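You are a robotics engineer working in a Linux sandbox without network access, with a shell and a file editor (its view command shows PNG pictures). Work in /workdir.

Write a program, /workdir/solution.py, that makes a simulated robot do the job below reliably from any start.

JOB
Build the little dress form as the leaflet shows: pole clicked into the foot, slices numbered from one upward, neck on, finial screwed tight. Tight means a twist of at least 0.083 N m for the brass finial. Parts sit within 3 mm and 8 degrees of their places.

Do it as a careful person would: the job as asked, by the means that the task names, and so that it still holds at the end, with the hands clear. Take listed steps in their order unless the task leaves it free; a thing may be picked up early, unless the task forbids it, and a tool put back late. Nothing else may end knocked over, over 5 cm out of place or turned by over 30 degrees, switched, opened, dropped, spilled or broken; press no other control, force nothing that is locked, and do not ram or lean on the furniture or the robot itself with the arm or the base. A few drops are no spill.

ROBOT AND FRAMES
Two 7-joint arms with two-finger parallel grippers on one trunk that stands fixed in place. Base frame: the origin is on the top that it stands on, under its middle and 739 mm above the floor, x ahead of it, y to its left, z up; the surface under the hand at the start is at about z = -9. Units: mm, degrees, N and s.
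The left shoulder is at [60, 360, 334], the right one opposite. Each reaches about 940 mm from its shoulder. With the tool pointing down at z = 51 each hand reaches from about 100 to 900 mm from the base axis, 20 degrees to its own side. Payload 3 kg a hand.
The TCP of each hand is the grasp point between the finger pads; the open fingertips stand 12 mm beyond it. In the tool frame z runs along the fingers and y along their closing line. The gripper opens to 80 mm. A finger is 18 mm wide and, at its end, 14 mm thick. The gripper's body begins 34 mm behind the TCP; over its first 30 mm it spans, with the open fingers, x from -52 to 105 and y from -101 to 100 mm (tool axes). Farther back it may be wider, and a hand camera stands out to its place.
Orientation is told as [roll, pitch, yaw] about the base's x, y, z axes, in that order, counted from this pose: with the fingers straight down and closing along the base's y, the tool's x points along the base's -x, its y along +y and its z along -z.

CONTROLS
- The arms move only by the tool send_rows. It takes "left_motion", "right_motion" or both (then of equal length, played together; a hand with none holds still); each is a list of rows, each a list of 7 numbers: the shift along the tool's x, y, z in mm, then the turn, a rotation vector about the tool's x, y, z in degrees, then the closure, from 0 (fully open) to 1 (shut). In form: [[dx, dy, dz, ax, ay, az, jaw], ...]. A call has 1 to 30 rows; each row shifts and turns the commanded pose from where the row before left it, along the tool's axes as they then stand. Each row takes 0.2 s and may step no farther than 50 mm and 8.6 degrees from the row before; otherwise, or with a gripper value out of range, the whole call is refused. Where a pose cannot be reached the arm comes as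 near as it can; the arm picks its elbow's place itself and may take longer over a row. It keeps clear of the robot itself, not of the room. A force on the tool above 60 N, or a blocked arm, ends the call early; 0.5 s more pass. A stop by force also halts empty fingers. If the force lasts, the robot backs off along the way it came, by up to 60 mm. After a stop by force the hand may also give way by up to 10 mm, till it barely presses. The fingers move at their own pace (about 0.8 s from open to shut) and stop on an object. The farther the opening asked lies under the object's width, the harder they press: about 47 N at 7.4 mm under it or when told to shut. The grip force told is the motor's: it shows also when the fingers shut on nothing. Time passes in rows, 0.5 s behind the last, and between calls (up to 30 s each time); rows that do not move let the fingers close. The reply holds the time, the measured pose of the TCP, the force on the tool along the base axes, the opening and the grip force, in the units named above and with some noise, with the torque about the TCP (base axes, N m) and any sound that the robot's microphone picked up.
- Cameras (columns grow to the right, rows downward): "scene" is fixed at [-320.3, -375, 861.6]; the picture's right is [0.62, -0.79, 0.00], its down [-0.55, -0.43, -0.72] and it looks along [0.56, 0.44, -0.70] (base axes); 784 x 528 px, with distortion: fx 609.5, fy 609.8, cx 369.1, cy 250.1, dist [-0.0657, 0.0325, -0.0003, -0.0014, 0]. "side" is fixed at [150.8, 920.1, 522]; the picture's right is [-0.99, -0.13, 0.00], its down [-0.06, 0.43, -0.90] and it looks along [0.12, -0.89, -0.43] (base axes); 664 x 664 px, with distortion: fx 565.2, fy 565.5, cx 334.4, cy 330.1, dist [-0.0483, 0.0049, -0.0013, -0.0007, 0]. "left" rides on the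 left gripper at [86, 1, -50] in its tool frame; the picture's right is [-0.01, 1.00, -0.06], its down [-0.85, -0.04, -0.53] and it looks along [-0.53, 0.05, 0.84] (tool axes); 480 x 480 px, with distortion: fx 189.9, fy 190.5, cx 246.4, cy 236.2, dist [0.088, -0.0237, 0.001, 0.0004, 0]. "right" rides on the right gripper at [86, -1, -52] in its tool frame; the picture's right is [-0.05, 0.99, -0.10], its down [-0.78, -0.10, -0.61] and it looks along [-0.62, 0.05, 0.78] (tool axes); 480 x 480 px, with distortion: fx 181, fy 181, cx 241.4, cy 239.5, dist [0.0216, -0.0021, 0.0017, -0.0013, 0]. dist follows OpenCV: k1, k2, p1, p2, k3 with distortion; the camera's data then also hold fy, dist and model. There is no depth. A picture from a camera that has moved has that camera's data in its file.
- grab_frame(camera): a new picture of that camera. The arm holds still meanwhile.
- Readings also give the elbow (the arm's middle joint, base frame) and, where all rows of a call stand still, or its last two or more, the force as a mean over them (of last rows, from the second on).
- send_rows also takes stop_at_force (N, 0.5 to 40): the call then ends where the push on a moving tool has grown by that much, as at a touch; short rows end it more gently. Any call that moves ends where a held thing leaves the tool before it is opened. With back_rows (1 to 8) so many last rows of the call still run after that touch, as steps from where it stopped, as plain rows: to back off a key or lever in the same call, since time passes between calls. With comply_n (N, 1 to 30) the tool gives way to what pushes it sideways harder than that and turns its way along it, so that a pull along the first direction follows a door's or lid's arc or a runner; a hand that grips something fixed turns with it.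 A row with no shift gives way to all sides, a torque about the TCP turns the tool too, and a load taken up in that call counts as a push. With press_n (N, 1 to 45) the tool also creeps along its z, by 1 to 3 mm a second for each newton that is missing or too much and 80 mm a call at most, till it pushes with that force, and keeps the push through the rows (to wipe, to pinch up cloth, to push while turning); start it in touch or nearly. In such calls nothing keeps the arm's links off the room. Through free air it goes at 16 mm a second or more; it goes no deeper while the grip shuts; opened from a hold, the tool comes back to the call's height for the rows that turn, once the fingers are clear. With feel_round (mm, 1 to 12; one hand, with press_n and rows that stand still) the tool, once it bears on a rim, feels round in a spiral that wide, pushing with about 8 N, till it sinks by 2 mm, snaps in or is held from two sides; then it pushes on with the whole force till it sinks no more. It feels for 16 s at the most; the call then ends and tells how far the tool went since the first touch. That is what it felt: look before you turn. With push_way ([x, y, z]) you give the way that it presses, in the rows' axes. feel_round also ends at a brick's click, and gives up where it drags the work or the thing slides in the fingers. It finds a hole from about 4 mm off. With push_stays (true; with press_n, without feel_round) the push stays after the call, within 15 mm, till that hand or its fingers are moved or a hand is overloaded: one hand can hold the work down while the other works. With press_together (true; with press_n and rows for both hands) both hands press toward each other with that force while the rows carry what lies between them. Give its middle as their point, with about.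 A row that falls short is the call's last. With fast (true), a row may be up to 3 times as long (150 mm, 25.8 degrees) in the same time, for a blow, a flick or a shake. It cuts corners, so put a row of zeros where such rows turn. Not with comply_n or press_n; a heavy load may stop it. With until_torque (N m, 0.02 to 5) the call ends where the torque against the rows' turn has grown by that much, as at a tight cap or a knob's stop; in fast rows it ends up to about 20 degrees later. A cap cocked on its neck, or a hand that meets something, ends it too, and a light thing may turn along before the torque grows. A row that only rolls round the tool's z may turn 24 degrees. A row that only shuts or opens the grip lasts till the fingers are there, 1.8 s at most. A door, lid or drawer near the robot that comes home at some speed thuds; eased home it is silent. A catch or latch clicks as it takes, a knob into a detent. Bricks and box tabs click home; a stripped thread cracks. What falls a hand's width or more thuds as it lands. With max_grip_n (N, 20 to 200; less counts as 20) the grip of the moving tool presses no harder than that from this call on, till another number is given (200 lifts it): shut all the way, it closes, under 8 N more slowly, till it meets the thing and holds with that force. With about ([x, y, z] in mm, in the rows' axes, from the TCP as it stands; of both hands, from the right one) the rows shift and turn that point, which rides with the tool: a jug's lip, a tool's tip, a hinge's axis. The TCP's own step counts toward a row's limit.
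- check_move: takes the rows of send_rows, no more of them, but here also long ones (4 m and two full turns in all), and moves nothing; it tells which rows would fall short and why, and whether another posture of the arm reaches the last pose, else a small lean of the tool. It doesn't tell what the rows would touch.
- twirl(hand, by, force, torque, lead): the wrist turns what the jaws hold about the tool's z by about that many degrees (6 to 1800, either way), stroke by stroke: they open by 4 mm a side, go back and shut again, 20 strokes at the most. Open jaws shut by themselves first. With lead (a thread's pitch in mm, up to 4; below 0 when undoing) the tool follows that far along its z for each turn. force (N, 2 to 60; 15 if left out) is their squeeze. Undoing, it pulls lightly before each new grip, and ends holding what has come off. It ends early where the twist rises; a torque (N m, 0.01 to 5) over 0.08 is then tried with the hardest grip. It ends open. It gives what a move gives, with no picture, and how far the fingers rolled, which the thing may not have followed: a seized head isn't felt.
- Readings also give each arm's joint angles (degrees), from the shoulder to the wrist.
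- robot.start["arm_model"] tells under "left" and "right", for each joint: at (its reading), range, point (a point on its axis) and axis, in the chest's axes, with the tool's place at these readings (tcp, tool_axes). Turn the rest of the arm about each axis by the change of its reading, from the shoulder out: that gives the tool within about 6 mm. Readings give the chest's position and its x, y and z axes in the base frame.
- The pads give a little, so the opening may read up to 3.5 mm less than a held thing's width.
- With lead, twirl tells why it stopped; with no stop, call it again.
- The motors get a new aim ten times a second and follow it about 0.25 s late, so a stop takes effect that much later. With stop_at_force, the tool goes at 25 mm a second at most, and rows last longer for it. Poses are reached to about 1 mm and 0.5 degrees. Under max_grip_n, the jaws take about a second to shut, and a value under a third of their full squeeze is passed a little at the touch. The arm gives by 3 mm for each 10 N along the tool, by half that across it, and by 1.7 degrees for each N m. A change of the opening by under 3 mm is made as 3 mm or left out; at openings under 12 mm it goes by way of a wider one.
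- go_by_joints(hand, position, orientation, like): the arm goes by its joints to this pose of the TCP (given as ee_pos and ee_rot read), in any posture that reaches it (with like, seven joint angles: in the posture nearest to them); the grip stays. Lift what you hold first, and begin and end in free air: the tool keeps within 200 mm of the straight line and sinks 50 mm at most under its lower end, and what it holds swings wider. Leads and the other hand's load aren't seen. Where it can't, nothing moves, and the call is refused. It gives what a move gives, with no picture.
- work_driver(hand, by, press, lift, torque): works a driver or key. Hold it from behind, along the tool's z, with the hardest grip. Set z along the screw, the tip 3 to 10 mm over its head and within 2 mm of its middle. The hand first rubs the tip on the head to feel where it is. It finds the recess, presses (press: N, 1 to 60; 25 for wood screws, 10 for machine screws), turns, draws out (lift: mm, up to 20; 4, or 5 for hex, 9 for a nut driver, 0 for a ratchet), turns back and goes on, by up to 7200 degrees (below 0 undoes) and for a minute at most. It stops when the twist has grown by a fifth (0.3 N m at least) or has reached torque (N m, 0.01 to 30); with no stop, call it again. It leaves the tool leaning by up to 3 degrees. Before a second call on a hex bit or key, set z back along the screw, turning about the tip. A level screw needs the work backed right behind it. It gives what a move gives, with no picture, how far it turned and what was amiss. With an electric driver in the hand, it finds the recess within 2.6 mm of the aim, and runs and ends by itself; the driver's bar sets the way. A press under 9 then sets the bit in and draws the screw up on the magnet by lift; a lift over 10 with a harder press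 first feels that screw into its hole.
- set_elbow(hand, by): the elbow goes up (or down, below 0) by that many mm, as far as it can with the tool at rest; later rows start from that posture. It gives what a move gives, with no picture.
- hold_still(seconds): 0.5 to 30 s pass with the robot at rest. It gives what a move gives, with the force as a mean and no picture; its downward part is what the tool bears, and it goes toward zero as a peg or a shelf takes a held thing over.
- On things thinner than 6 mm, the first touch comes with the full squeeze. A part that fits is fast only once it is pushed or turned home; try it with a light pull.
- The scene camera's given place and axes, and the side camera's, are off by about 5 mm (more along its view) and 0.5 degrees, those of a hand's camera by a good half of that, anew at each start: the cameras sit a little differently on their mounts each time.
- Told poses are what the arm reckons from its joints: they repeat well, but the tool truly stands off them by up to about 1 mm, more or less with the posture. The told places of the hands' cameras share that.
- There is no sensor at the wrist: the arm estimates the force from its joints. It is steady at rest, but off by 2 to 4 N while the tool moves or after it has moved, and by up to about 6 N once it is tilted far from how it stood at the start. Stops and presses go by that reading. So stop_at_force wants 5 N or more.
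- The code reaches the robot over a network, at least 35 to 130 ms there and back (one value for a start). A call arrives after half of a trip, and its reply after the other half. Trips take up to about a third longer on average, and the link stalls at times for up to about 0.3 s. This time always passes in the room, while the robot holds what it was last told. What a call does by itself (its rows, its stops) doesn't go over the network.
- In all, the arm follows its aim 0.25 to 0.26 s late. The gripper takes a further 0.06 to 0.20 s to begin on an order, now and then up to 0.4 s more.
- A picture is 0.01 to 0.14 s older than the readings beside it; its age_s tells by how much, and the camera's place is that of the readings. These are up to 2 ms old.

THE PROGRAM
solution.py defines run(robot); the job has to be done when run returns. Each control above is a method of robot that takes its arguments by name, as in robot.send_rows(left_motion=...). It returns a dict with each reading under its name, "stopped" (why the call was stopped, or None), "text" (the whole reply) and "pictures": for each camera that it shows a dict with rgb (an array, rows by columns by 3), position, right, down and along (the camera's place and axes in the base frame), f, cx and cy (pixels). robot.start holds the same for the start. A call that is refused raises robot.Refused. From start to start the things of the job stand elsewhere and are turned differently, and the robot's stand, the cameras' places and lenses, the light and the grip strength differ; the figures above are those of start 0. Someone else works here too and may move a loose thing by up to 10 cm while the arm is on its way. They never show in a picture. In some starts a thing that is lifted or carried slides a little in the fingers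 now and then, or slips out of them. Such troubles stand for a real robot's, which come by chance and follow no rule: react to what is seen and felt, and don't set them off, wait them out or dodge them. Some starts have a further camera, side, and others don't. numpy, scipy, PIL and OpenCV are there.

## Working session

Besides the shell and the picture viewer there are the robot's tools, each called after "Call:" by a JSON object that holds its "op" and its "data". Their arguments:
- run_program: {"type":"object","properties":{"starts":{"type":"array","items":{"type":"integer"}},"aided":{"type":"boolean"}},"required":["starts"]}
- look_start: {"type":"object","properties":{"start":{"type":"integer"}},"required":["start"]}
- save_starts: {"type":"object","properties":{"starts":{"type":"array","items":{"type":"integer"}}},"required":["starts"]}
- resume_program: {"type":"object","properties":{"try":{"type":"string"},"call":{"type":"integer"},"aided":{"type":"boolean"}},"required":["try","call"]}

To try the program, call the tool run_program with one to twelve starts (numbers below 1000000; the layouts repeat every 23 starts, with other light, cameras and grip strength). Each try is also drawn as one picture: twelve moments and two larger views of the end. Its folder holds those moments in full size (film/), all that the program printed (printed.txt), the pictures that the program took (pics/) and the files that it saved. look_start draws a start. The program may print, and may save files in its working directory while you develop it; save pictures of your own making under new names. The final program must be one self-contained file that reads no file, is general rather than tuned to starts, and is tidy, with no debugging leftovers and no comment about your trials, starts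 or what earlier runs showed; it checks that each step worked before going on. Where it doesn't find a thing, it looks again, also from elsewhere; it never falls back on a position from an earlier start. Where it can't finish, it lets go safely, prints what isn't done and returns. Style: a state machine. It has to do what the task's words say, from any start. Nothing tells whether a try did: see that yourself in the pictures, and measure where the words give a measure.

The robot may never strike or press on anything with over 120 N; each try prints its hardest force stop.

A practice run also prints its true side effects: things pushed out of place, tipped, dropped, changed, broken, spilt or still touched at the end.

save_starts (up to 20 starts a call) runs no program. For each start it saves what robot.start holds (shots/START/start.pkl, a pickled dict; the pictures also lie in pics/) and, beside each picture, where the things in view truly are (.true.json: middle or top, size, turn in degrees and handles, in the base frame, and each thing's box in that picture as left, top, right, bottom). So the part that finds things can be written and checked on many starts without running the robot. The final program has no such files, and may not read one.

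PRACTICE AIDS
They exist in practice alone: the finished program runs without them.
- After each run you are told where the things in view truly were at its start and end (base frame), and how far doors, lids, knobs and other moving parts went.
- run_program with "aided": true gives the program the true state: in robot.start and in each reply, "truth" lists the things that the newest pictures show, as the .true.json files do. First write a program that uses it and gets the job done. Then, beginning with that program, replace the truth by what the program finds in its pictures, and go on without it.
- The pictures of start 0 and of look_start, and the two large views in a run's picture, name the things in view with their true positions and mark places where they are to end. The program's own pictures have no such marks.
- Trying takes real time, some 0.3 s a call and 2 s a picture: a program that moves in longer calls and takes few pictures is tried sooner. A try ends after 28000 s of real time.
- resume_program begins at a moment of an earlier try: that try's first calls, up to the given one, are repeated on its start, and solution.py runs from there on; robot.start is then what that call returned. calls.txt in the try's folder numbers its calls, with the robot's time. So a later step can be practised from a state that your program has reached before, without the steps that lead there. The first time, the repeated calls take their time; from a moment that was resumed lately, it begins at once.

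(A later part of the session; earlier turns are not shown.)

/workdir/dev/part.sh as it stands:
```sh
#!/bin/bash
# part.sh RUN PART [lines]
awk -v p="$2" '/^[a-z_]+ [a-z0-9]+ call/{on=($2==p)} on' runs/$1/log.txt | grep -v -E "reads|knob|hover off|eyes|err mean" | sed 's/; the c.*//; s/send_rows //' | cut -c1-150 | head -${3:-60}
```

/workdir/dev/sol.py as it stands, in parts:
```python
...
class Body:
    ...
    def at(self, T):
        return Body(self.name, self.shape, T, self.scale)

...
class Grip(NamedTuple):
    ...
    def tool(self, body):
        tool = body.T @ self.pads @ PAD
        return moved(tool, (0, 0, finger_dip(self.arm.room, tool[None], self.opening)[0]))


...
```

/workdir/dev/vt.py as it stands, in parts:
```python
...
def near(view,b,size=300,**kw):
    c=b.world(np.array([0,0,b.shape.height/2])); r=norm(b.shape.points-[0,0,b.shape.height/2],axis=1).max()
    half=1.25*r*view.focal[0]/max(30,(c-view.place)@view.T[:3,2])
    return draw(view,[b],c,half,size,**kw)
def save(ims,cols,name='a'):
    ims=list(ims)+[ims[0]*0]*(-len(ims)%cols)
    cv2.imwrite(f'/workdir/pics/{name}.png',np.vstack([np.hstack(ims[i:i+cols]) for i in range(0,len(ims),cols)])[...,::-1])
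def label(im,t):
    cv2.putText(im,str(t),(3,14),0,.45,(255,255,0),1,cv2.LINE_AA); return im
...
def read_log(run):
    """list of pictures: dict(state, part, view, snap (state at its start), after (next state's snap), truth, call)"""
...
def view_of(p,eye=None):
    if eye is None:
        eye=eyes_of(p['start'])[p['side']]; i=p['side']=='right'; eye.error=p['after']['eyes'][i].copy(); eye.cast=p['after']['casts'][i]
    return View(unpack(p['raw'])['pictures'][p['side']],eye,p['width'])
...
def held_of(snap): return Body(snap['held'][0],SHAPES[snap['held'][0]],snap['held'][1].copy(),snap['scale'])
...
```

Call:
{"op": "run_program", "data": {"starts": [1096,1097,1098,1099,1100,1101,1102,1103,1104,1105,1116,1118]}}

```text
start 1096: the program ran to its end; ended at 613 s after 377 calls; force stops 0; side effects: none; picture: runs/063_start1096/film.png
truly, at the start (base frame, mm): iron foot middle [354.0, -55.0, 24.0], turned -75.0 degrees; number one slice middle [356.0, -398.0, 2.0], turned -96.0 degrees; number two slice middle [368.0, 94.0, 4.0], turned 142.0 degrees; number three slice middle [252.0, 103.0, 4.0], turned -177.0 degrees; number four slice middle [325.0, 291.0, 4.0], turned 125.0 degrees; number five slice middle [474.0, -54.0, 4.0], turned 52.0 degrees; number six slice middle [248.0, -155.0, 4.0], turned 134.0 degrees; number seven slice middle [389.0, -157.0, 4.0], turned -1.0 degrees; number eight slice middle [496.0, -328.0, 4.0], turned -81.0 degrees; wooden neck middle [242.0, 257.0, 5.0], turned 116.0 degrees; flat pole middle [466.0, -138.0, 86.0], turned 94.0 degrees; brass finial middle [440.0, 295.0, 11.0], turned -153.0 degrees; leaflet middle [630.0, -18.0, 123.0], turned -86.0 degrees; blue work board middle [366.0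, -39.0, 5.0], turned -86.0 degrees; orange t-shirt middle [294.0, 479.0, 21.0], its own corners (two of the hem, then the upper outer ends) [[310.0, 445.0, -3.0], [311.0, 473.0, -8.0], [374.0, 542.0, -9.0], [195.0, 443.0, -8.0]], the middle of its top edge [272.0, 521.0, -8.0], 21% lying open
truly, at the end (base frame, mm): iron foot middle [354.0, -54.0, 24.0], turned -91.0 degrees; number one slice middle [354.0, -54.0, 60.0], turned -89.0 degrees; number two slice middle [354.0, -54.0, 75.0], turned 89.0 degrees; number three slice middle [354.0, -54.0, 91.0], turned 88.0 degrees; number four slice middle [353.0, -54.0, 106.0], turned 88.0 degrees; number five slice middle [353.0, -54.0, 121.0], turned -92.0 degrees; number six slice middle [354.0, -54.0, 137.0], turned 92.0 degrees; number seven slice middle [354.0, -54.0, 152.0], turned -91.0 degrees; number eight slice middle [354.0, -54.0, 168.0], turned 89.0 degrees; wooden neck middle [354.0, -54.0, 184.0], turned 89.0 degrees; flat pole middle [354.0, -54.0, 117.0], turned -91.0 degrees; brass finial middle [354.0, -54.0, 209.0], turned -123.0 degrees
The finial has taken a twist of at least 0.32 N m.
The dress form is built.

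start 1097: the program ran to its end; ended at 757 s after 450 calls; force stops 0; side effects: none; picture: runs/063_start1097/film.png
truly, at the start (base frame, mm): iron foot middle [319.0, -83.0, 26.0], turned -97.0 degrees; number one slice middle [409.0, -375.0, 7.0], turned -40.0 degrees; number two slice middle [263.0, 154.0, 7.0], turned -37.0 degrees; number three slice middle [438.0, -12.0, 7.0], turned 113.0 degrees; number four slice middle [228.0, 221.0, 7.0], turned 18.0 degrees; number five slice middle [436.0, 121.0, 7.0], turned -78.0 degrees; number six slice middle [207.0, -144.0, 7.0], turned 48.0 degrees; number seven slice middle [314.0, -207.0, 7.0], turned 106.0 degrees; number eight slice middle [291.0, -425.0, 5.0], turned 48.0 degrees; wooden neck middle [479.0, 162.0, 8.0], turned 50.0 degrees; flat pole middle [389.0, -197.0, 86.0], turned 82.0 degrees; brass finial middle [389.0, 266.0, 8.0], turned 177.0 degrees; leaflet middle [589.0, -78.0, 126.0], turned -96.0 degrees; blue work board middle [316.0, -83.0, 8.0], turned -98.0 degrees
truly, at the end (base frame, mm): iron foot middle [319.0, -81.0, 26.0], turned -119.0 degrees; number one slice middle [318.0, -81.0, 61.0], turned -116.0 degrees; number two slice middle [318.0, -81.0, 75.0], turned -119.0 degrees; number three slice middle [318.0, -82.0, 90.0], turned 60.0 degrees; number four slice middle [319.0, -81.0, 105.0], turned 61.0 degrees; number five slice middle [318.0, -81.0, 120.0], turned -119.0 degrees; number six slice middle [318.0, -81.0, 135.0], turned 61.0 degrees; number seven slice middle [319.0, -81.0, 150.0], turned 61.0 degrees; number eight slice middle [319.0, -81.0, 164.0], turned -119.0 degrees; wooden neck middle [319.0, -81.0, 180.0], turned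 61.0 degrees; flat pole middle [319.0, -81.0, 116.0], turned 60.0 degrees; brass finial middle [319.0, -81.0, 204.0], turned -125.0 degrees
FETCH: slice 7 is not where it was
The finial has taken a twist of at least 0.19 N m.
The dress form is built.

start 1098: the program ran to its end; ended at 799 s after 473 calls; force stops 0; side effects: none; picture: runs/063_start1098/film.png
truly, at the start (base frame, mm): iron foot middle [326.0, -11.0, 26.0], turned -72.0 degrees; number one slice middle [274.0, 137.0, 6.0], turned 65.0 degrees; number two slice middle [222.0, 318.0, 4.0], turned -175.0 degrees; number three slice middle [202.0, -54.0, 6.0], turned 64.0 degrees; number four slice middle [194.0, 210.0, 6.0], turned -132.0 degrees; number five slice middle [424.0, -58.0, 6.0], turned -166.0 degrees; number six slice middle [260.0, -207.0, 6.0], turned 17.0 degrees; number seven slice middle [411.0, 153.0, 6.0], turned 33.0 degrees; number eight slice middle [401.0, -250.0, 6.0], turned 159.0 degrees; wooden neck middle [430.0, 285.0, 7.0], turned -71.0 degrees; flat pole middle [422.0, -119.0, 86.0], turned 92.0 degrees; brass finial middle [176.0, 135.0, 11.0], turned -49.0 degrees; leaflet middle [593.0, -18.0, 125.0], turned -88.0 degrees; blue work board middle [328.0, -19.0, 7.0], turned -88.0 degrees
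truly, at the end (base frame, mm): iron foot middle [326.0, -11.0, 26.0], turned -78.0 degrees; number one slice middle [327.0, -11.0, 61.0], turned -78.0 degrees; number two slice middle [327.0, -11.0, 76.0], turned 101.0 degrees; number three slice middle [326.0, -12.0, 91.0], turned 102.0 degrees; number four slice middle [326.0, -12.0, 106.0], turned 102.0 degrees; number five slice middle [326.0, -12.0, 121.0], turned -76.0 degrees; number six slice middle [326.0, -12.0, 136.0], turned -78.0 degrees; number seven slice middle [326.0, -12.0, 151.0], turned -79.0 degrees; number eight slice middle [327.0, -11.0, 166.0], turned 101.0 degrees; wooden neck middle [326.0, -12.0, 182.0], turned -78.0 degrees; flat pole middle [326.0, -11.0, 117.0], turned 101.0 degrees; brass finial middle [326.0, -11.0, 207.0], turned 101.0 degrees
LINE_UP: the right arm was stopped on its way: stopped (right hand): the held thing left the tool; the commanded pose is now the measured one
INSPECT: the neck is not to be seen in its place
The finial has taken a twist of at least 0.11 N m.
The dress form is built.

start 1099: the program ran to its end; ended at 813 s after 493 calls; force stops 0; side effects: none; picture: runs/063_start1099/film.png
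truly, at the start (base frame, mm): iron foot middle [331.0, 14.0, 31.0], turned -114.0 degrees; number one slice middle [284.0, -158.0, 10.0], turned -104.0 degrees; number two slice middle [257.0, 183.0, 10.0], turned 86.0 degrees; number three slice middle [104.0, -51.0, 4.0], turned -142.0 degrees; number four slice middle [507.0, 298.0, 10.0], turned 65.0 degrees; number five slice middle [432.0, -34.0, 10.0], turned 3.0 degrees; number six slice middle [439.0, 70.0, 10.0], turned 109.0 degrees; number seven slice middle [203.0, -320.0, 10.0], turned -89.0 degrees; number eight slice middle [371.0, -257.0, 10.0], turned -55.0 degrees; wooden neck middle [390.0, 321.0, 11.0], turned 98.0 degrees; flat pole middle [397.0, -125.0, 94.0], turned 76.0 degrees; brass finial middle [306.0, 331.0, 17.0], turned 9.0 degrees; leaflet middle [595.0, -76.0, 129.0], turned -105.0 degrees; orange t-shirt middle [426.0, 516.0, 27.0], its own corners (two of the hem, then the upper outer ends) [[430.0, 480.0, 3.0], [440.0, 505.0, -3.0], [522.0, 552.0, -3.0], [320.0, 513.0, -3.0]], the middle of its top edge [418.0, 563.0, -2.0], 21% lying open; blue work board middle [332.0, 3.0, 11.0], turned -104.0 degrees
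truly, at the end (base frame, mm): iron foot middle [331.0, 14.0, 31.0], turned -115.0 degrees; number one slice middle [330.0, 14.0, 67.0], turned 65.0 degrees; number two slice middle [331.0, 14.0, 83.0], turned 63.0 degrees; number three slice middle [331.0, 14.0, 99.0], turned -117.0 degrees; number four slice middle [331.0, 13.0, 114.0], turned 67.0 degrees; number five slice middle [331.0, 13.0, 130.0], turned 67.0 degrees; number six slice middle [330.0, 14.0, 146.0], turned 65.0 degrees; number seven slice middle [331.0, 14.0, 162.0], turned -114.0 degrees; number eight slice middle [330.0, 14.0, 177.0], turned 65.0 degrees; wooden neck middle [331.0, 14.0, 194.0], turned -115.0 degrees; flat pole middle [331.0, 14.0, 126.0], turned 65.0 degrees; brass finial middle [331.0, 14.0, 219.0], turned -36.0 degrees
INSPECT: slice 3 is not to be seen in its place
LOWER: the neck did not go onto the form
The finial has taken a twist of at least 0.29 N m.
The dress form is built.

start 1100: the program ran to its end; ended at 686 s after 414 calls; force stops 0; side effects: none; picture: runs/063_start1100/film.png
truly, at the start (base frame, mm): iron foot middle [298.0, -140.0, 31.0], turned -113.0 degrees; number one slice middle [431.0, -440.0, 10.0], turned -10.0 degrees; number two slice middle [358.0, 3.0, 10.0], turned 115.0 degrees; number three slice middle [137.0, -158.0, 5.0], turned 89.0 degrees; number four slice middle [450.0, -61.0, 10.0], turned 11.0 degrees; number five slice middle [220.0, 98.0, 10.0], turned -72.0 degrees; number six slice middle [207.0, -40.0, 10.0], turned -25.0 degrees; number seven slice middle [356.0, -344.0, 10.0], turned 76.0 degrees; number eight slice middle [272.0, -494.0, 10.0], turned 177.0 degrees; wooden neck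 middle [259.0, 140.0, 11.0], turned 29.0 degrees; flat pole middle [415.0, -270.0, 94.0], turned 86.0 degrees; brass finial middle [386.0, 181.0, 17.0], turned 45.0 degrees; leaflet middle [594.0, -174.0, 129.0], turned -94.0 degrees; orange t-shirt middle [335.0, 367.0, 27.0], its own corners (two of the hem, then the upper outer ends) [[346.0, 332.0, 3.0], [351.0, 358.0, -2.0], [424.0, 418.0, -2.0], [232.0, 346.0, -2.0]], the middle of its top edge [320.0, 412.0, -2.0], 21% lying open
truly, at the end (base frame, mm): iron foot middle [299.0, -140.0, 31.0], turned -132.0 degrees; number one slice middle [299.0, -140.0, 68.0], turned 48.0 degrees; number two slice middle [299.0, -141.0, 83.0], turned 47.0 degrees; number three slice middle [300.0, -140.0, 99.0], turned -132.0 degrees; number four slice middle [300.0, -140.0, 115.0], turned -133.0 degrees; number five slice middle [299.0, -140.0, 130.0], turned -132.0 degrees; number six slice middle [299.0, -141.0, 146.0], turned -133.0 degrees; number seven slice middle [299.0, -141.0, 162.0], turned 48.0 degrees; number eight slice middle [299.0, -141.0, 177.0], turned 48.0 degrees; wooden neck middle [299.0, -141.0, 194.0], turned 48.0 degrees; flat pole middle [299.0, -140.0, 126.0], turned 47.0 degrees; brass finial middle [299.0, -140.0, 220.0], turned 39.0 degrees; leaflet middle [594.0, -174.0, 129.0], turned -94.0 degrees; orange t-shirt middle [335.0, 367.0, 27.0], its own corners (two of the hem, then the upper outer ends) [[346.0, 332.0, 3.0], [351.0, 358.0, -2.0], [424.0, 418.0, -2.0], [232.0, 346.0, -2.0]], the middle of its top edge [320.0, 412.0, -2.0], 21% lying open
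INSPECT: the neck is not to be seen in its place
The finial has taken a twist of at least 0.29 N m.
The dress form is built.

start 1101: the program ran to its end; ended at 663 s after 426 calls; force stops 0; side effects: none; picture: runs/063_start1101/film.png
truly, at the start (base frame, mm): iron foot middle [387.0, 41.0, 28.0], turned -42.0 degrees; number one slice middle [246.0, -117.0, 9.0], turned -137.0 degrees; number two slice middle [483.0, 352.0, 7.0], turned 75.0 degrees; number three slice middle [105.0, 4.0, 3.0], turned 65.0 degrees; number four slice middle [344.0, 361.0, 8.0], turned 29.0 degrees; number five slice middle [331.0, -133.0, 9.0], turned -138.0 degrees; number six slice middle [460.0, 163.0, 9.0], turned -137.0 degrees; number seven slice middle [355.0, 161.0, 9.0], turned 90.0 degrees; number eight slice middle [231.0, -220.0, 9.0], turned 175.0 degrees; wooden neck middle [290.0, 156.0, 10.0], turned 120.0 degrees; flat pole middle [418.0, -92.0, 89.0], turned 82.0 degrees; brass finial middle [406.0, 293.0, 15.0], turned 173.0 degrees; leaflet middle [619.0, 56.0, 128.0], turned -100.0 degrees; blue work board middle [344.0, 24.0, 10.0], turned -98.0 degrees; orange t-shirt middle [386.0, 544.0, 26.0], its own corners (two of the hem, then the upper outer ends) [[395.0, 508.0, 2.0], [402.0, 535.0, -3.0], [478.0, 589.0, -4.0], [282.0, 531.0, -3.0]], the middle of its top edge [374.0, 590.0, -3.0], 21% lying open
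truly, at the end (base frame, mm): iron foot middle [388.0, 41.0, 28.0], turned -48.0 degrees; number one slice middle [388.0, 41.0, 63.0], turned 132.0 degrees; number two slice middle [388.0, 41.0, 78.0], turned -50.0 degrees; number three slice middle [388.0, 41.0, 93.0], turned -49.0 degrees; number four slice middle [388.0, 41.0, 108.0], turned -46.0 degrees; number five slice middle [388.0, 40.0, 124.0], turned -46.0 degrees; number six slice middle [388.0, 40.0, 139.0], turned 133.0 degrees; number seven slice middle [389.0, 41.0, 154.0], turned 132.0 degrees; number eight slice middle [388.0, 41.0, 169.0], turned -48.0 degrees; wooden neck middle [389.0, 41.0, 185.0], turned 132.0 degrees; flat pole middle [388.0, 41.0, 119.0], turned 131.0 degrees; brass finial middle [388.0, 41.0, 209.0], turned -178.0 degrees
The finial has taken a twist of at least 0.42 N m.
The dress form is built.

start 1102: the program ran to its end; ended at 666 s after 428 calls; force stops 0; side effects: none; picture: runs/063_start1102/film.png
truly, at the start (base frame, mm): iron foot middle [371.0, -68.0, 26.0], turned 104.0 degrees; number one slice middle [334.0, 67.0, 6.0], turned 55.0 degrees; number two slice middle [307.0, -381.0, 6.0], turned -5.0 degrees; number three slice middle [197.0, -57.0, 5.0], turned 55.0 degrees; number four slice middle [271.0, 243.0, 6.0], turned -95.0 degrees; number five slice middle [450.0, 61.0, 6.0], turned -16.0 degrees; number six slice middle [370.0, -219.0, 6.0], turned 64.0 degrees; number seven slice middle [245.0, 91.0, 6.0], turned -84.0 degrees; number eight slice middle [503.0, -396.0, 6.0], turned -173.0 degrees; wooden neck middle [225.0, 175.0, 7.0], turned -157.0 degrees; flat pole middle [447.0, -177.0, 90.0], turned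 91.0 degrees; brass finial middle [394.0, 246.0, 12.0], turned -33.0 degrees; leaflet middle [622.0, -44.0, 124.0], turned -85.0 degrees; blue work board middle [348.0, -73.0, 7.0], turned -87.0 degrees
truly, at the end (base frame, mm): iron foot middle [371.0, -67.0, 26.0], turned 103.0 degrees; number one slice middle [371.0, -67.0, 63.0], turned 103.0 degrees; number two slice middle [371.0, -67.0, 79.0], turned 103.0 degrees; number three slice middle [371.0, -68.0, 95.0], turned 102.0 degrees; number four slice middle [370.0, -68.0, 110.0], turned 102.0 degrees; number five slice middle [371.0, -68.0, 126.0], turned -78.0 degrees; number six slice middle [370.0, -68.0, 142.0], turned 103.0 degrees; number seven slice middle [370.0, -67.0, 158.0], turned -76.0 degrees; number eight slice middle [370.0, -68.0, 174.0], turned 103.0 degrees; wooden neck middle [371.0, -68.0, 190.0], turned -77.0 degrees; flat pole middle [371.0, -67.0, 122.0], turned -77.0 degrees; brass finial middle [371.0, -67.0, 216.0], turned -18.0 degrees
The finial has taken a twist of at least 0.16 N m.
The dress form is built.

start 1103: the program ran to its end; ended at 667 s after 416 calls; force stops 0; side effects: none; picture: runs/063_start1103/film.png
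truly, at the start (base frame, mm): iron foot middle [375.0, -2.0, 33.0], turned -86.0 degrees; number one slice middle [454.0, 357.0, 12.0], turned 122.0 degrees; number two slice middle [399.0, 137.0, 13.0], turned -116.0 degrees; number three slice middle [223.0, -100.0, 11.0], turned 100.0 degrees; number four slice middle [454.0, 84.0, 13.0], turned -149.0 degrees; number five slice middle [261.0, 314.0, 13.0], turned -98.0 degrees; number six slice middle [389.0, -318.0, 13.0], turned -179.0 degrees; number seven slice middle [351.0, -165.0, 13.0], turned -86.0 degrees; number eight slice middle [477.0, -262.0, 13.0], turned 33.0 degrees; wooden neck middle [376.0, 326.0, 14.0], turned -150.0 degrees; flat pole middle [465.0, -93.0, 95.0], turned 91.0 degrees; brass finial middle [338.0, 293.0, 20.0], turned -156.0 degrees; leaflet middle [641.0, 81.0, 132.0], turned -91.0 degrees; blue work board middle [371.0, 10.0, 14.0], turned -89.0 degrees
truly, at the end (base frame, mm): iron foot middle [377.0, -2.0, 33.0], turned -106.0 degrees; number one slice middle [378.0, -2.0, 69.0], turned 74.0 degrees; number two slice middle [377.0, -2.0, 84.0], turned -107.0 degrees; number three slice middle [377.0, -2.0, 99.0], turned -108.0 degrees; number four slice middle [377.0, -2.0, 114.0], turned -106.0 degrees; number five slice middle [377.0, -2.0, 130.0], turned 74.0 degrees; number six slice middle [377.0, -2.0, 145.0], turned -109.0 degrees; number seven slice middle [377.0, -2.0, 160.0], turned -104.0 degrees; number eight slice middle [377.0, -2.0, 176.0], turned 74.0 degrees; wooden neck middle [377.0, -1.0, 192.0], turned -106.0 degrees; flat pole middle [377.0, -2.0, 126.0], turned 74.0 degrees; brass finial middle [377.0, -2.0, 217.0], turned -86.0 degrees
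The finial has taken a twist of at least 0.20 N m.
The dress form is built.

start 1104: the program ran to its end; ended at 733 s after 444 calls; force stops 0; side effects: none; picture: runs/063_start1104/film.png
truly, at the start (base frame, mm): iron foot middle [291.0, -13.0, 24.0], turned -95.0 degrees; number one slice middle [263.0, -360.0, 2.0], turned 82.0 degrees; number two slice middle [271.0, -119.0, 5.0], turned -117.0 degrees; number three slice middle [125.0, 56.0, -1.0], turned 97.0 degrees; number four slice middle [334.0, 298.0, 5.0], turned -1.0 degrees; number five slice middle [387.0, 18.0, 5.0], turned -6.0 degrees; number six slice middle [376.0, 141.0, 5.0], turned 179.0 degrees; number seven slice middle [219.0, 293.0, 5.0], turned -166.0 degrees; number eight slice middle [154.0, -220.0, 5.0], turned 77.0 degrees; wooden neck middle [485.0, 309.0, 3.0], turned -7.0 degrees; flat pole middle [359.0, -116.0, 84.0], turned 79.0 degrees; brass finial middle [440.0, 288.0, 11.0], turned -16.0 degrees; leaflet middle [557.0, -68.0, 124.0], turned -102.0 degrees; blue work board middle [292.0, 2.0, 6.0], turned -101.0 degrees; orange t-shirt middle [359.0, 520.0, 22.0], its own corners (two of the hem, then the upper outer ends) [[366.0, 484.0, -2.0], [374.0, 510.0, -7.0], [453.0, 560.0, -8.0], [254.0, 512.0, -7.0]], the middle of its top edge [349.0, 566.0, -7.0], 21% lying open
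truly, at the end (base frame, mm): iron foot middle [291.0, -12.0, 24.0], turned -109.0 degrees; number one slice middle [291.0, -12.0, 59.0], turned 71.0 degrees; number two slice middle [291.0, -12.0, 74.0], turned -108.0 degrees; number three slice middle [291.0, -12.0, 89.0], turned -109.0 degrees; number four slice middle [292.0, -12.0, 103.0], turned -109.0 degrees; number five slice middle [291.0, -12.0, 118.0], turned 71.0 degrees; number six slice middle [291.0, -12.0, 133.0], turned 71.0 degrees; number seven slice middle [291.0, -12.0, 148.0], turned 71.0 degrees; number eight slice middle [291.0, -12.0, 163.0], turned 71.0 degrees; wooden neck middle [291.0, -12.0, 179.0], turned 71.0 degrees; flat pole middle [291.0, -12.0, 114.0], turned 71.0 degrees; brass finial middle [291.0, -12.0, 203.0], turned 71.0 degrees
The finial has taken a twist of at least 0.31 N m.
The dress form is built.

start 1105: the program ran to its end; ended at 959 s after 534 calls; force stops 0; side effects: none; picture: runs/063_start1105/film.png
truly, at the start (base frame, mm): iron foot middle [322.0, -90.0, 33.0], turned 19.0 degrees; number one slice middle [373.0, -372.0, 12.0], turned 34.0 degrees; number two slice middle [281.0, 117.0, 12.0], turned -58.0 degrees; number three slice middle [202.0, -127.0, 10.0], turned -173.0 degrees; number four slice middle [504.0, 198.0, 11.0], turned -157.0 degrees; number five slice middle [451.0, -1.0, 12.0], turned -89.0 degrees; number six slice middle [377.0, -226.0, 12.0], turned -91.0 degrees; number seven slice middle [419.0, 97.0, 12.0], turned -74.0 degrees; number eight slice middle [486.0, -329.0, 12.0], turned 93.0 degrees; wooden neck middle [422.0, 211.0, 13.0], turned 35.0 degrees; flat pole middle [464.0, -181.0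, 97.0], turned -87.0 degrees; brass finial middle [206.0, 213.0, 19.0], turned 128.0 degrees; leaflet middle [627.0, -161.0, 131.0], turned -87.0 degrees; blue work board middle [364.0, -78.0, 14.0], turned -87.0 degrees
truly, at the end (base frame, mm): iron foot middle [323.0, -89.0, 33.0], turned 19.0 degrees; number one slice middle [323.0, -89.0, 70.0], turned 19.0 degrees; number two slice middle [322.0, -89.0, 85.0], turned -161.0 degrees; number three slice middle [322.0, -89.0, 101.0], turned -160.0 degrees; number four slice middle [322.0, -90.0, 117.0], turned -162.0 degrees; number five slice middle [322.0, -90.0, 133.0], turned -162.0 degrees; number six slice middle [322.0, -90.0, 148.0], turned 18.0 degrees; number seven slice middle [322.0, -89.0, 164.0], turned -162.0 degrees; number eight slice middle [323.0, -89.0, 180.0], turned -162.0 degrees; wooden neck middle [323.0, -89.0, 197.0], turned 19.0 degrees; flat pole middle [323.0, -89.0, 128.0], turned 18.0 degrees; brass finial middle [323.0, -89.0, 223.0], turned -151.0 degrees; leaflet middle [627.0, -161.0, 131.0], turned -87.0 degrees
FETCH: the fingers missed slice 3
INSPECT: the neck is not to be seen in its place
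FETCH: no hand can get at the neck
The finial has taken a twist of at least 0.32 N m.
The dress form is built.

start 1116: the program ran to its end; ended at 627 s after 383 calls; force stops 0; side effects: none; picture: runs/063_start1116/film.png
truly, at the start (base frame, mm): iron foot middle [304.0, -76.0, 25.0], turned -106.0 degrees; number one slice middle [334.0, 72.0, 4.0], turned -162.0 degrees; number two slice middle [230.0, 216.0, 4.0], turned 135.0 degrees; number three slice middle [197.0, -84.0, 4.0], turned 46.0 degrees; number four slice middle [413.0, 166.0, 4.0], turned -101.0 degrees; number five slice middle [440.0, -33.0, 4.0], turned 28.0 degrees; number six slice middle [261.0, -222.0, 4.0], turned 152.0 degrees; number seven slice middle [204.0, -383.0, 4.0], turned -139.0 degrees; number eight slice middle [410.0, -393.0, 4.0], turned 133.0 degrees; wooden neck middle [364.0, 248.0, 5.0], turned 55.0 degrees; flat pole middle [400.0, -184.0, 87.0], turned 84.0 degrees; brass finial middle [195.0, 59.0, 11.0], turned 4.0 degrees; leaflet middle [590.0, -78.0, 123.0], turned -99.0 degrees; blue work board middle [320.0, -68.0, 6.0], turned -96.0 degrees
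truly, at the end (base frame, mm): iron foot middle [304.0, -75.0, 25.0], turned -106.0 degrees; number one slice middle [304.0, -76.0, 60.0], turned 73.0 degrees; number two slice middle [304.0, -76.0, 76.0], turned 73.0 degrees; number three slice middle [304.0, -76.0, 91.0], turned -106.0 degrees; number four slice middle [304.0, -75.0, 107.0], turned 74.0 degrees; number five slice middle [305.0, -75.0, 122.0], turned 75.0 degrees; number six slice middle [304.0, -75.0, 137.0], turned 72.0 degrees; number seven slice middle [304.0, -75.0, 153.0], turned -106.0 degrees; number eight slice middle [305.0, -75.0, 168.0], turned -106.0 degrees; wooden neck middle [304.0, -75.0, 185.0], turned -106.0 degrees; flat pole middle [304.0, -75.0, 118.0], turned 74.0 degrees; brass finial middle [305.0, -75.0, 210.0], turned -106.0 degrees
FETCH: the fingers missed slice 1
The finial has taken a twist of at least 0.19 N m.
The dress form is built.

start 1118: the program ran to its end; ended at 811 s after 511 calls; force stops 0; side effects: none; picture: runs/063_start1118/film.png
truly, at the start (base frame, mm): iron foot middle [357.0, 131.0, 33.0], turned -100.0 degrees; number one slice middle [368.0, 24.0, 13.0], turned -18.0 degrees; number two slice middle [242.0, 251.0, 13.0], turned -130.0 degrees; number three slice middle [227.0, 91.0, 13.0], turned 35.0 degrees; number four slice middle [493.0, 450.0, 13.0], turned -113.0 degrees; number five slice middle [453.0, 242.0, 13.0], turned -166.0 degrees; number six slice middle [297.0, -136.0, 13.0], turned -100.0 degrees; number seven slice middle [377.0, 251.0, 13.0], turned 83.0 degrees; number eight slice middle [461.0, -114.0, 13.0], turned 161.0 degrees; wooden neck middle [456.0, 375.0, 14.0], turned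 29.0 degrees; flat pole middle [446.0, 19.0, 95.0], turned 87.0 degrees; brass finial middle [266.0, 409.0, 20.0], turned 8.0 degrees; leaflet middle [624.0, 117.0, 132.0], turned -93.0 degrees; orange t-shirt middle [351.0, 651.0, 30.0], its own corners (two of the hem, then the upper outer ends) [[363.0, 616.0, 6.0], [367.0, 643.0, 1.0], [439.0, 704.0, 1.0], [248.0, 628.0, 1.0]], the middle of its top edge [335.0, 695.0, 1.0], 21% lying open; blue work board middle [359.0, 129.0, 14.0], turned -93.0 degrees
truly, at the end (base frame, mm): iron foot middle [357.0, 132.0, 33.0], turned -117.0 degrees; number one slice middle [358.0, 131.0, 69.0], turned 63.0 degrees; number two slice middle [358.0, 132.0, 84.0], turned -118.0 degrees; number three slice middle [357.0, 132.0, 99.0], turned 62.0 degrees; number four slice middle [358.0, 132.0, 114.0], turned -118.0 degrees; number five slice middle [357.0, 132.0, 130.0], turned -118.0 degrees; number six slice middle [357.0, 132.0, 145.0], turned -117.0 degrees; number seven slice middle [357.0, 132.0, 160.0], turned 63.0 degrees; number eight slice middle [357.0, 132.0, 176.0], turned 63.0 degrees; wooden neck middle [357.0, 131.0, 192.0], turned -117.0 degrees; flat pole middle [357.0, 132.0, 125.0], turned 63.0 degrees; brass finial middle [357.0, 132.0, 217.0], turned -166.0 degrees
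LINE_UP: the right arm was stopped on its way: stopped (right hand): the held thing left the tool; the commanded pose is now the measured one
LOWER: the neck did not go onto the form
The finial has taken a twist of at least 0.22 N m.
The dress form is built.
```

```bash
cd /workdir && grep leant runs/063*/log.txt; for r in 1098 1100 1105; do echo == $r; dev/part.sh 063_start$r neck 90 | grep -v "   load\|stopped in row\|   slice"; done;  for r in 1099 1118; do echo == $r; dev/part.sh 063_start$r neck 90 | grep "held\|form\|LOWER\|mounted\|load 1 \|recogn"; done
```

```text
== 1098
fetch neck call 282 pic 61 t 465.9
   recognise neck 0.88
   held left [ -0.61   0.03 -12.83] [  0.7  -1.5 179.1] w 28.1 tool [430.3 284.6  73.7] [  0.1  -0.2 -70.8]
line_up neck call 294 pic 63 t 483.3
   form 0.51 tip 0.48 [ 0.03 -0.08  0.13]
   held left [ -0.5    0.26 -12.91] [  0.4  -1.4 177.7] w 28.1 tool [327.  -10.5 227.2] [  0.4  -1.5 -69. ]
lower neck call 298 pic 64 t 490.2
   lowered 11.4 [0. 0.] off [ 0.28 -0.06]
   lowered 11.6 [0. 0.] off [ 0.18 -0.26]
   lowered 11.5 [0.8 0. ] off [0.39 0.12]
   lowered 11.4 [0.25 0.76] off [0.29 0.82]
   lowered 26.2 [-0.65  0.47] off [-0.41  0.83]
inspect neck call 318 pic 64 t 510.1
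   mounted neck 0.47 [ 0.11  0.29 -0.16]
INSPECT: the neck is not to be seen in its place
recover neck call 321 pic 65 t 512.6
survey neck call 324 pic 65 t 517.1
   guess neck [180.1  135.58   6.83] [0.39, 0.4]
   guess finial [176.36 135.25  10.81] [0.88, 0.62]
   guess neck [  62.44 -250.96   11.44] [0.26, 0.32]
   guess neck [  69.29 -189.88   -6.67] [0.22, 0.36]
   guess neck [ 127.56 -235.92    1.66] [0.23, 0.28]
   guess neck [ 118.11 -183.99    1.47] [0.2, 0.32]
   mounted neck 0.8 [ 0.05  0.35 -0.38]
== 1100
fetch neck call 247 pic 49 t 385.8
   recognise neck 0.94
   held right [ -1.8    0.21 -13.32] [-0.3  1.8  0.7] w 29.4 tool [259.2 139.6  78.4] [ 0.2 -0.4 29.4]
line_up neck call 258 pic 51 t 401.1
   form 0.67 tip 0.69 [-0.25  0.15  0.13]
   held right [ -1.25   0.35 -13.67] [0.2 1.7 0.4] w 29.4 tool [ 298.1 -139.8  240.7] [-0.3 -1.6 65.8]
lower neck call 261 pic 52 t 405.3
   lowered 12.0 [0. 0.] off [0.41 0.64]
   lowered 28.3 [0. 0.] off [-0.28 -0.38]
inspect neck call 270 pic 52 t 415.1
   mounted neck 0.49 [-0.61 -0.25  1.24]
INSPECT: the neck is not to be seen in its place
recover neck call 273 pic 53 t 417.8
survey neck call 276 pic 53 t 422.2
   guess neck [388.87 185.1    7.7 ] [0.36, 0.37]
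   guess finial [386.38 182.23  16.24] [0.7, 0.5]
   guess neck [ 543.81 -389.33    3.76] [0.0, 0.1]
   guess finial [ 557.16 -388.73    4.99] [0.0, 0.05]
   guess neck [ 282.98 -228.58   11.87] [0.04, 0.05]
   guess finial [ 293.01 -210.72   11.28] [0.04, 0.15]
   mounted neck 0.84 [-0.49  0.25 -0.21]
== 1105
fetch neck call 287 pic 61 t 487.0
   recognise neck 0.94
   held right [ -1.48   0.64 -13.24] [  -0.2   -1.5 -179.6] w 29.5 tool [421.8 211.3  80.4] [  -0.2    0.4 -145.5]
line_up neck call 298 pic 63 t 502.8
   form 0.48 tip 0.56 [ 0.47 -0.01  0.08]
   held right [ -0.78   0.51 -13.52] [  -0.5   -0.4 -178.8] w 29.5 tool [322.6 -89.8 244. ] [  -0.4   -0.6 -162.5]
lower neck call 301 pic 64 t 507.5
   lowered 28.4 [0. 0.] off [-0.24  0.26]
inspect neck call 303 pic 64 t 511.1
   mounted neck 0.47 [0.13 0.45 1.53]
INSPECT: the neck is not to be seen in its place
recover neck call 306 pic 65 t 513.7
survey neck call 309 pic 65 t 518.1
   guess neck [205.95 215.11  12.44] [0.37, 0.4]
   guess finial [206.05 212.8   18.7 ] [0.81, 0.62]
   guess neck [ 154.31 -247.23    7.21] [0.22, 0.36]
   guess neck [ 114.35 -249.44    7.53] [0.17, 0.35]
   guess neck [104.1  401.84   7.96] [0.22, 0.71]
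   guess neck [ 165.12 -287.3    15.91] [0.17, 0.33]
   guess neck [116.66 384.56  15.61] [0.14, 0.32]
fetch neck call 332 pic 75 t 561.5
FETCH: no hand can get at the neck
recover neck call 332 pic 75 t 561.5
   recognise neck 0.0
survey neck call 335 pic 76 t 594.6
   guess neck [210.78 209.98  17.87] [0.35, 0.39]
   guess finial [205.95 213.43  18.38] [0.81, 0.64]
   guess neck [ 162.34 -250.45   10.92] [0.2, 0.29]
   guess neck [ 164.49 -305.99   12.77] [0.16, 0.25]
   guess neck [ 116.02 -248.81    5.17] [0.17, 0.2]
   guess neck [ 600.2  -398.46    7.46] [0.05, 0.03]
   guess neck [112.05 391.72  14.95] [0.14, 0.25]
   mounted neck 0.82 [-0.12  0.63 -0.22]
== 1099
   recognise neck 0.97
   load 1 0.88 [ -2.28   0.1  -12.96]
   held left [ -2.28   0.1  -12.96] [-0.   1.5  0.4] w 29.4 tool [389.6 321.2  78. ] [ 0.   0.  97.4]
   load 1 0.81 [ -2.11   0.08 -13.01]
   form 0.57 tip 0.59 [ 0.22 -0.29  0.1 ]
   held left [ -2.11   0.08 -13.01] [-0.2  1.2  0.4] w 29.4 tool [330.5  12.6 239.3] [   0.3   -1.3 -114.7]
LOWER: the neck did not go onto the form
   load 1 0.84 [ -2.15  -0.01 -12.98]
   form 0.54 tip 0.64 [ 0.28 -0.31  0.1 ]
   held left [ -2.15  -0.01 -12.98] [-0.4  1.3  0.4] w 29.4 tool [330.6  12.4 240.4] [   0.3   -1.3 -114.7]
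   mounted neck 0.9 [-0.1   1.02 -0.27]
== 1118
   recognise neck 0.96
   load 1 0.77 [ -1.51   0.16 -12.6 ]
   held left [ -1.51   0.16 -12.6 ] [-0.3  1.7  0.1] w 28.5 tool [455.8 376.   80.3] [ 0.1 -0.3 29. ]
   load 1 0.79 [ -1.23   0.22 -12.76]
   form 0.60 tip 0.65 [ 0.49 -0.23  0.13]
   held left [ -1.23   0.22 -12.76] [-0.2  1.5 -0.1] w 28.2 tool [356.5 130.6 236.9] [  0.   -1.4 -99. ]
LOWER: the neck did not go onto the form
   load 1 0.91 [ -1.62   0.15 -12.66]
   form 0.58 tip 0.66 [ 0.29 -0.26  0.11]
   held left [ -1.62   0.15 -12.66] [ 0.6  2.3 17. ] w 28.2 tool [353.3  91.6 239.1] [  0.2  -1.4 -99. ]
   load 1 0.87 [ -1.68   0.26 -12.58]
   form 0.72 tip 0.59 [ 0.2  -0.28  0.14]
   held left [ -1.68   0.26 -12.58] [ 0.9  2.2 17.1] w 28.2 tool [356.8 130.4 236.8] [  -0.4   -2.4 -117.1]
   mounted neck 0.86 [-0.09  0.79 -1.27]
```

```bash
cd /workdir && for p in pole 1 2 3 4 5 6 7 8 neck finial; do echo $p: $(grep -h -A3 "^inspect $p " runs/0{59,6?}_*/log.txt | grep "mounted" | awk '{print $3}' | sort -n | head -12 | tr '\n' ' '); done
```

```text
pole: 0.53 0.58 0.6 0.61 0.63 0.64 0.65 0.66 0.66 0.66 0.67 0.67
1: 0.76 0.81 0.83 0.84 0.87 0.87 0.88 0.88 0.88 0.89 0.89 0.9
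2: 0.62 0.63 0.68 0.7 0.72 0.72 0.74 0.74 0.74 0.74 0.74 0.75
3: 0.61 0.62 0.66 0.69 0.73 0.73 0.74 0.75 0.75 0.75 0.76 0.77
4: 0.76 0.76 0.77 0.78 0.78 0.8 0.8 0.82 0.83 0.83 0.84 0.84
5: 0.86 0.87 0.88 0.88 0.88 0.88 0.89 0.89 0.89 0.9 0.9 0.91
6: 0.74 0.76 0.81 0.82 0.83 0.84 0.84 0.86 0.86 0.86 0.87 0.87
7: 0.64 0.67 0.71 0.71 0.74 0.75 0.75 0.75 0.76 0.77 0.77 0.77
8: 0.59 0.62 0.63 0.68 0.68 0.69 0.69 0.69 0.7 0.7 0.7 0.71
neck: 0.28 0.43 0.47 0.47 0.49 0.52 0.54 0.55 0.55 0.58 0.62 0.62
finial: 0.51 0.56 0.58 0.59 0.6 0.62 0.62 0.62 0.62 0.63 0.64 0.64
```

```bash
cd /workdir && ./py <<'E'
ims=[]
for run in ('062_start1091','063_start1118','063_start1099'):
    P=[p for p in read_log(run) if p['part']=='neck' and p['state'] in('fetch','line_up') and p['after']['held']]
    P=[p for p in P if not(p['state']=='fetch' and p['k']==0)][:3]
    for p in P:
        v=view_of(p); h=held_of(p['after']); b=h.at(v.tool@h.T)
        ims.append(label(near(v,b,size=230,dots=False),f"{run[-4:]} {p['call']} {hs(h)[5]}")); ims.append(near(v,b,size=230))
save(ims,6)
E
for r in 1099 1118; do dev/part.sh 063_start$r neck 90 | grep "lowered"; done; for p in pole 1 2 3 4 5 6 7 8 neck finial; do echo -n "$p: "; for r in runs/0{59,6?}_*; do awk -v p=$p '/^[a-z_]+ [a-z0-9]+ call/{on=($1=="lower" && $2==p)} on && /lowered/{n++} END{printf "%d ", n}' $r/log.txt 2>/dev/null; done; echo; done
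```

```text
   lowered 11.0 [0. 0.] off [ 0.51 -0.06]
   lowered 11.5 [0. 0.] off [0.41 0.34]
   lowered 11.0 [0.8 0. ] off [0.44 0.09]
   lowered 11.3 [0.25 0.76] off [0.41 0.74]
   lowered 11.3 [-0.65  0.47] off [-0.29  0.44]
   lowered 10.4 [-0.65 -0.47] off [-1.14 -0.06]
   lowered 9.8 [ 0.25 -0.76] off [ 0.1  -1.15]
   lowered 11.2 [0. 0.] off [0.11 0.27]
   lowered 10.9 [0. 0.] off [ 0.19 -0.02]
   lowered 11.0 [1.21 0.7 ] off [1.72 0.32]
   lowered 28.5 [-0.29  1.37] off [-0.38  1.82]
   lowered 10.6 [0. 0.] off [ 0.58 -0.57]
   lowered 10.5 [0. 0.] off [0.27 0.22]
   lowered 10.5 [0.8 0. ] off [0.37 0.22]
   lowered 10.5 [0.25 0.76] off [0.36 0.43]
   lowered 10.0 [-0.65  0.47] off [-0.88  0.42]
   lowered 10.4 [-0.65 -0.47] off [-0.58 -0.18]
   lowered 10.5 [ 0.25 -0.76] off [ 0.12 -0.78]
   lowered 11.9 [0. 0.] off [ 0.65 -0.25]
   lowered 27.0 [0. 0.] off [-0.55  0.23]
pole: 1 1 1 1 1 1 1 1 1 1 3 1 38 1 7 4 1 1 3 1 1 1 2 1 1 1 1 2 1 1 1 2 4 1 1 1 1 1 3 1 1 1 1 2 1 1 1 1 
1: 1 1 1 1 1 1 1 6 8 1 1 1 6 1 6 1 1 1 1 1 1 1 1 1 1 1 1 1 1 5 1 1 1 1 1 1 1 1 1 1 6 1 1 1 1 1 1 1 
2: 1 1 1 2 1 1 1 1 1 1 1 1 1 1 1 1 1 1 1 1 1 2 1 1 1 1 1 1 1 1 1 1 1 1 1 1 1 1 1 1 1 1 1 1 1 1 1 1 
3: 1 1 1 1 1 1 1 1 1 1 1 1 2 1 1 1 1 1 1 1 1 1 1 1 1 1 1 1 1 1 1 1 2 1 1 1 1 1 1 1 1 1 1 1 1 1 1 1 
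4: 1 1 1 1 2 1 1 1 1 1 1 1 1 1 1 1 1 1 2 1 1 1 1 1 6 1 1 1 1 1 1 2 1 1 1 1 5 1 2 1 1 1 1 1 1 1 1 1 
5: 1 1 1 1 1 1 1 1 1 1 1 1 1 1 1 1 1 1 1 1 1 1 1 1 5 1 1 1 1 1 1 1 1 1 1 1 1 1 1 1 1 1 1 1 1 1 1 1 
6: 1 1 1 1 1 1 1 1 1 1 2 1 1 4 1 11 1 2 1 2 1 2 1 1 1 1 1 1 1 1 1 1 1 1 1 1 1 2 1 1 1 1 2 1 1 1 3 1 
7: 1 1 1 1 1 1 1 2 1 1 1 1 1 1 1 1 1 1 1 1 1 1 1 1 1 1 1 1 1 1 1 1 1 1 1 1 1 1 1 1 1 5 1 1 1 1 1 1 
8: 8 1 1 1 2 1 1 1 1 1 1 1 1 1 1 1 1 1 1 1 1 1 1 1 1 1 1 1 1 5 1 1 1 1 1 1 1 3 1 1 1 1 1 1 1 6 1 1 
neck: 1 1 5 3 1 1 1 13 15 6 1 1 1 3 1 3 1 2 1 5 1 8 1 7 1 2 1 3 1 1 1 2 9 5 1 1 1 2 5 11 2 4 1 1 4 1 1 9 
finial: 1 1 1 1 1 1 1 1 1 1 1 1 0 1 1 1 1 1 1 1 1 1 1 2 1 1 1 1 1 1 1 1 1 1 1 1 1 1 1 1 1 1 1 1 1 1 1 1 
```

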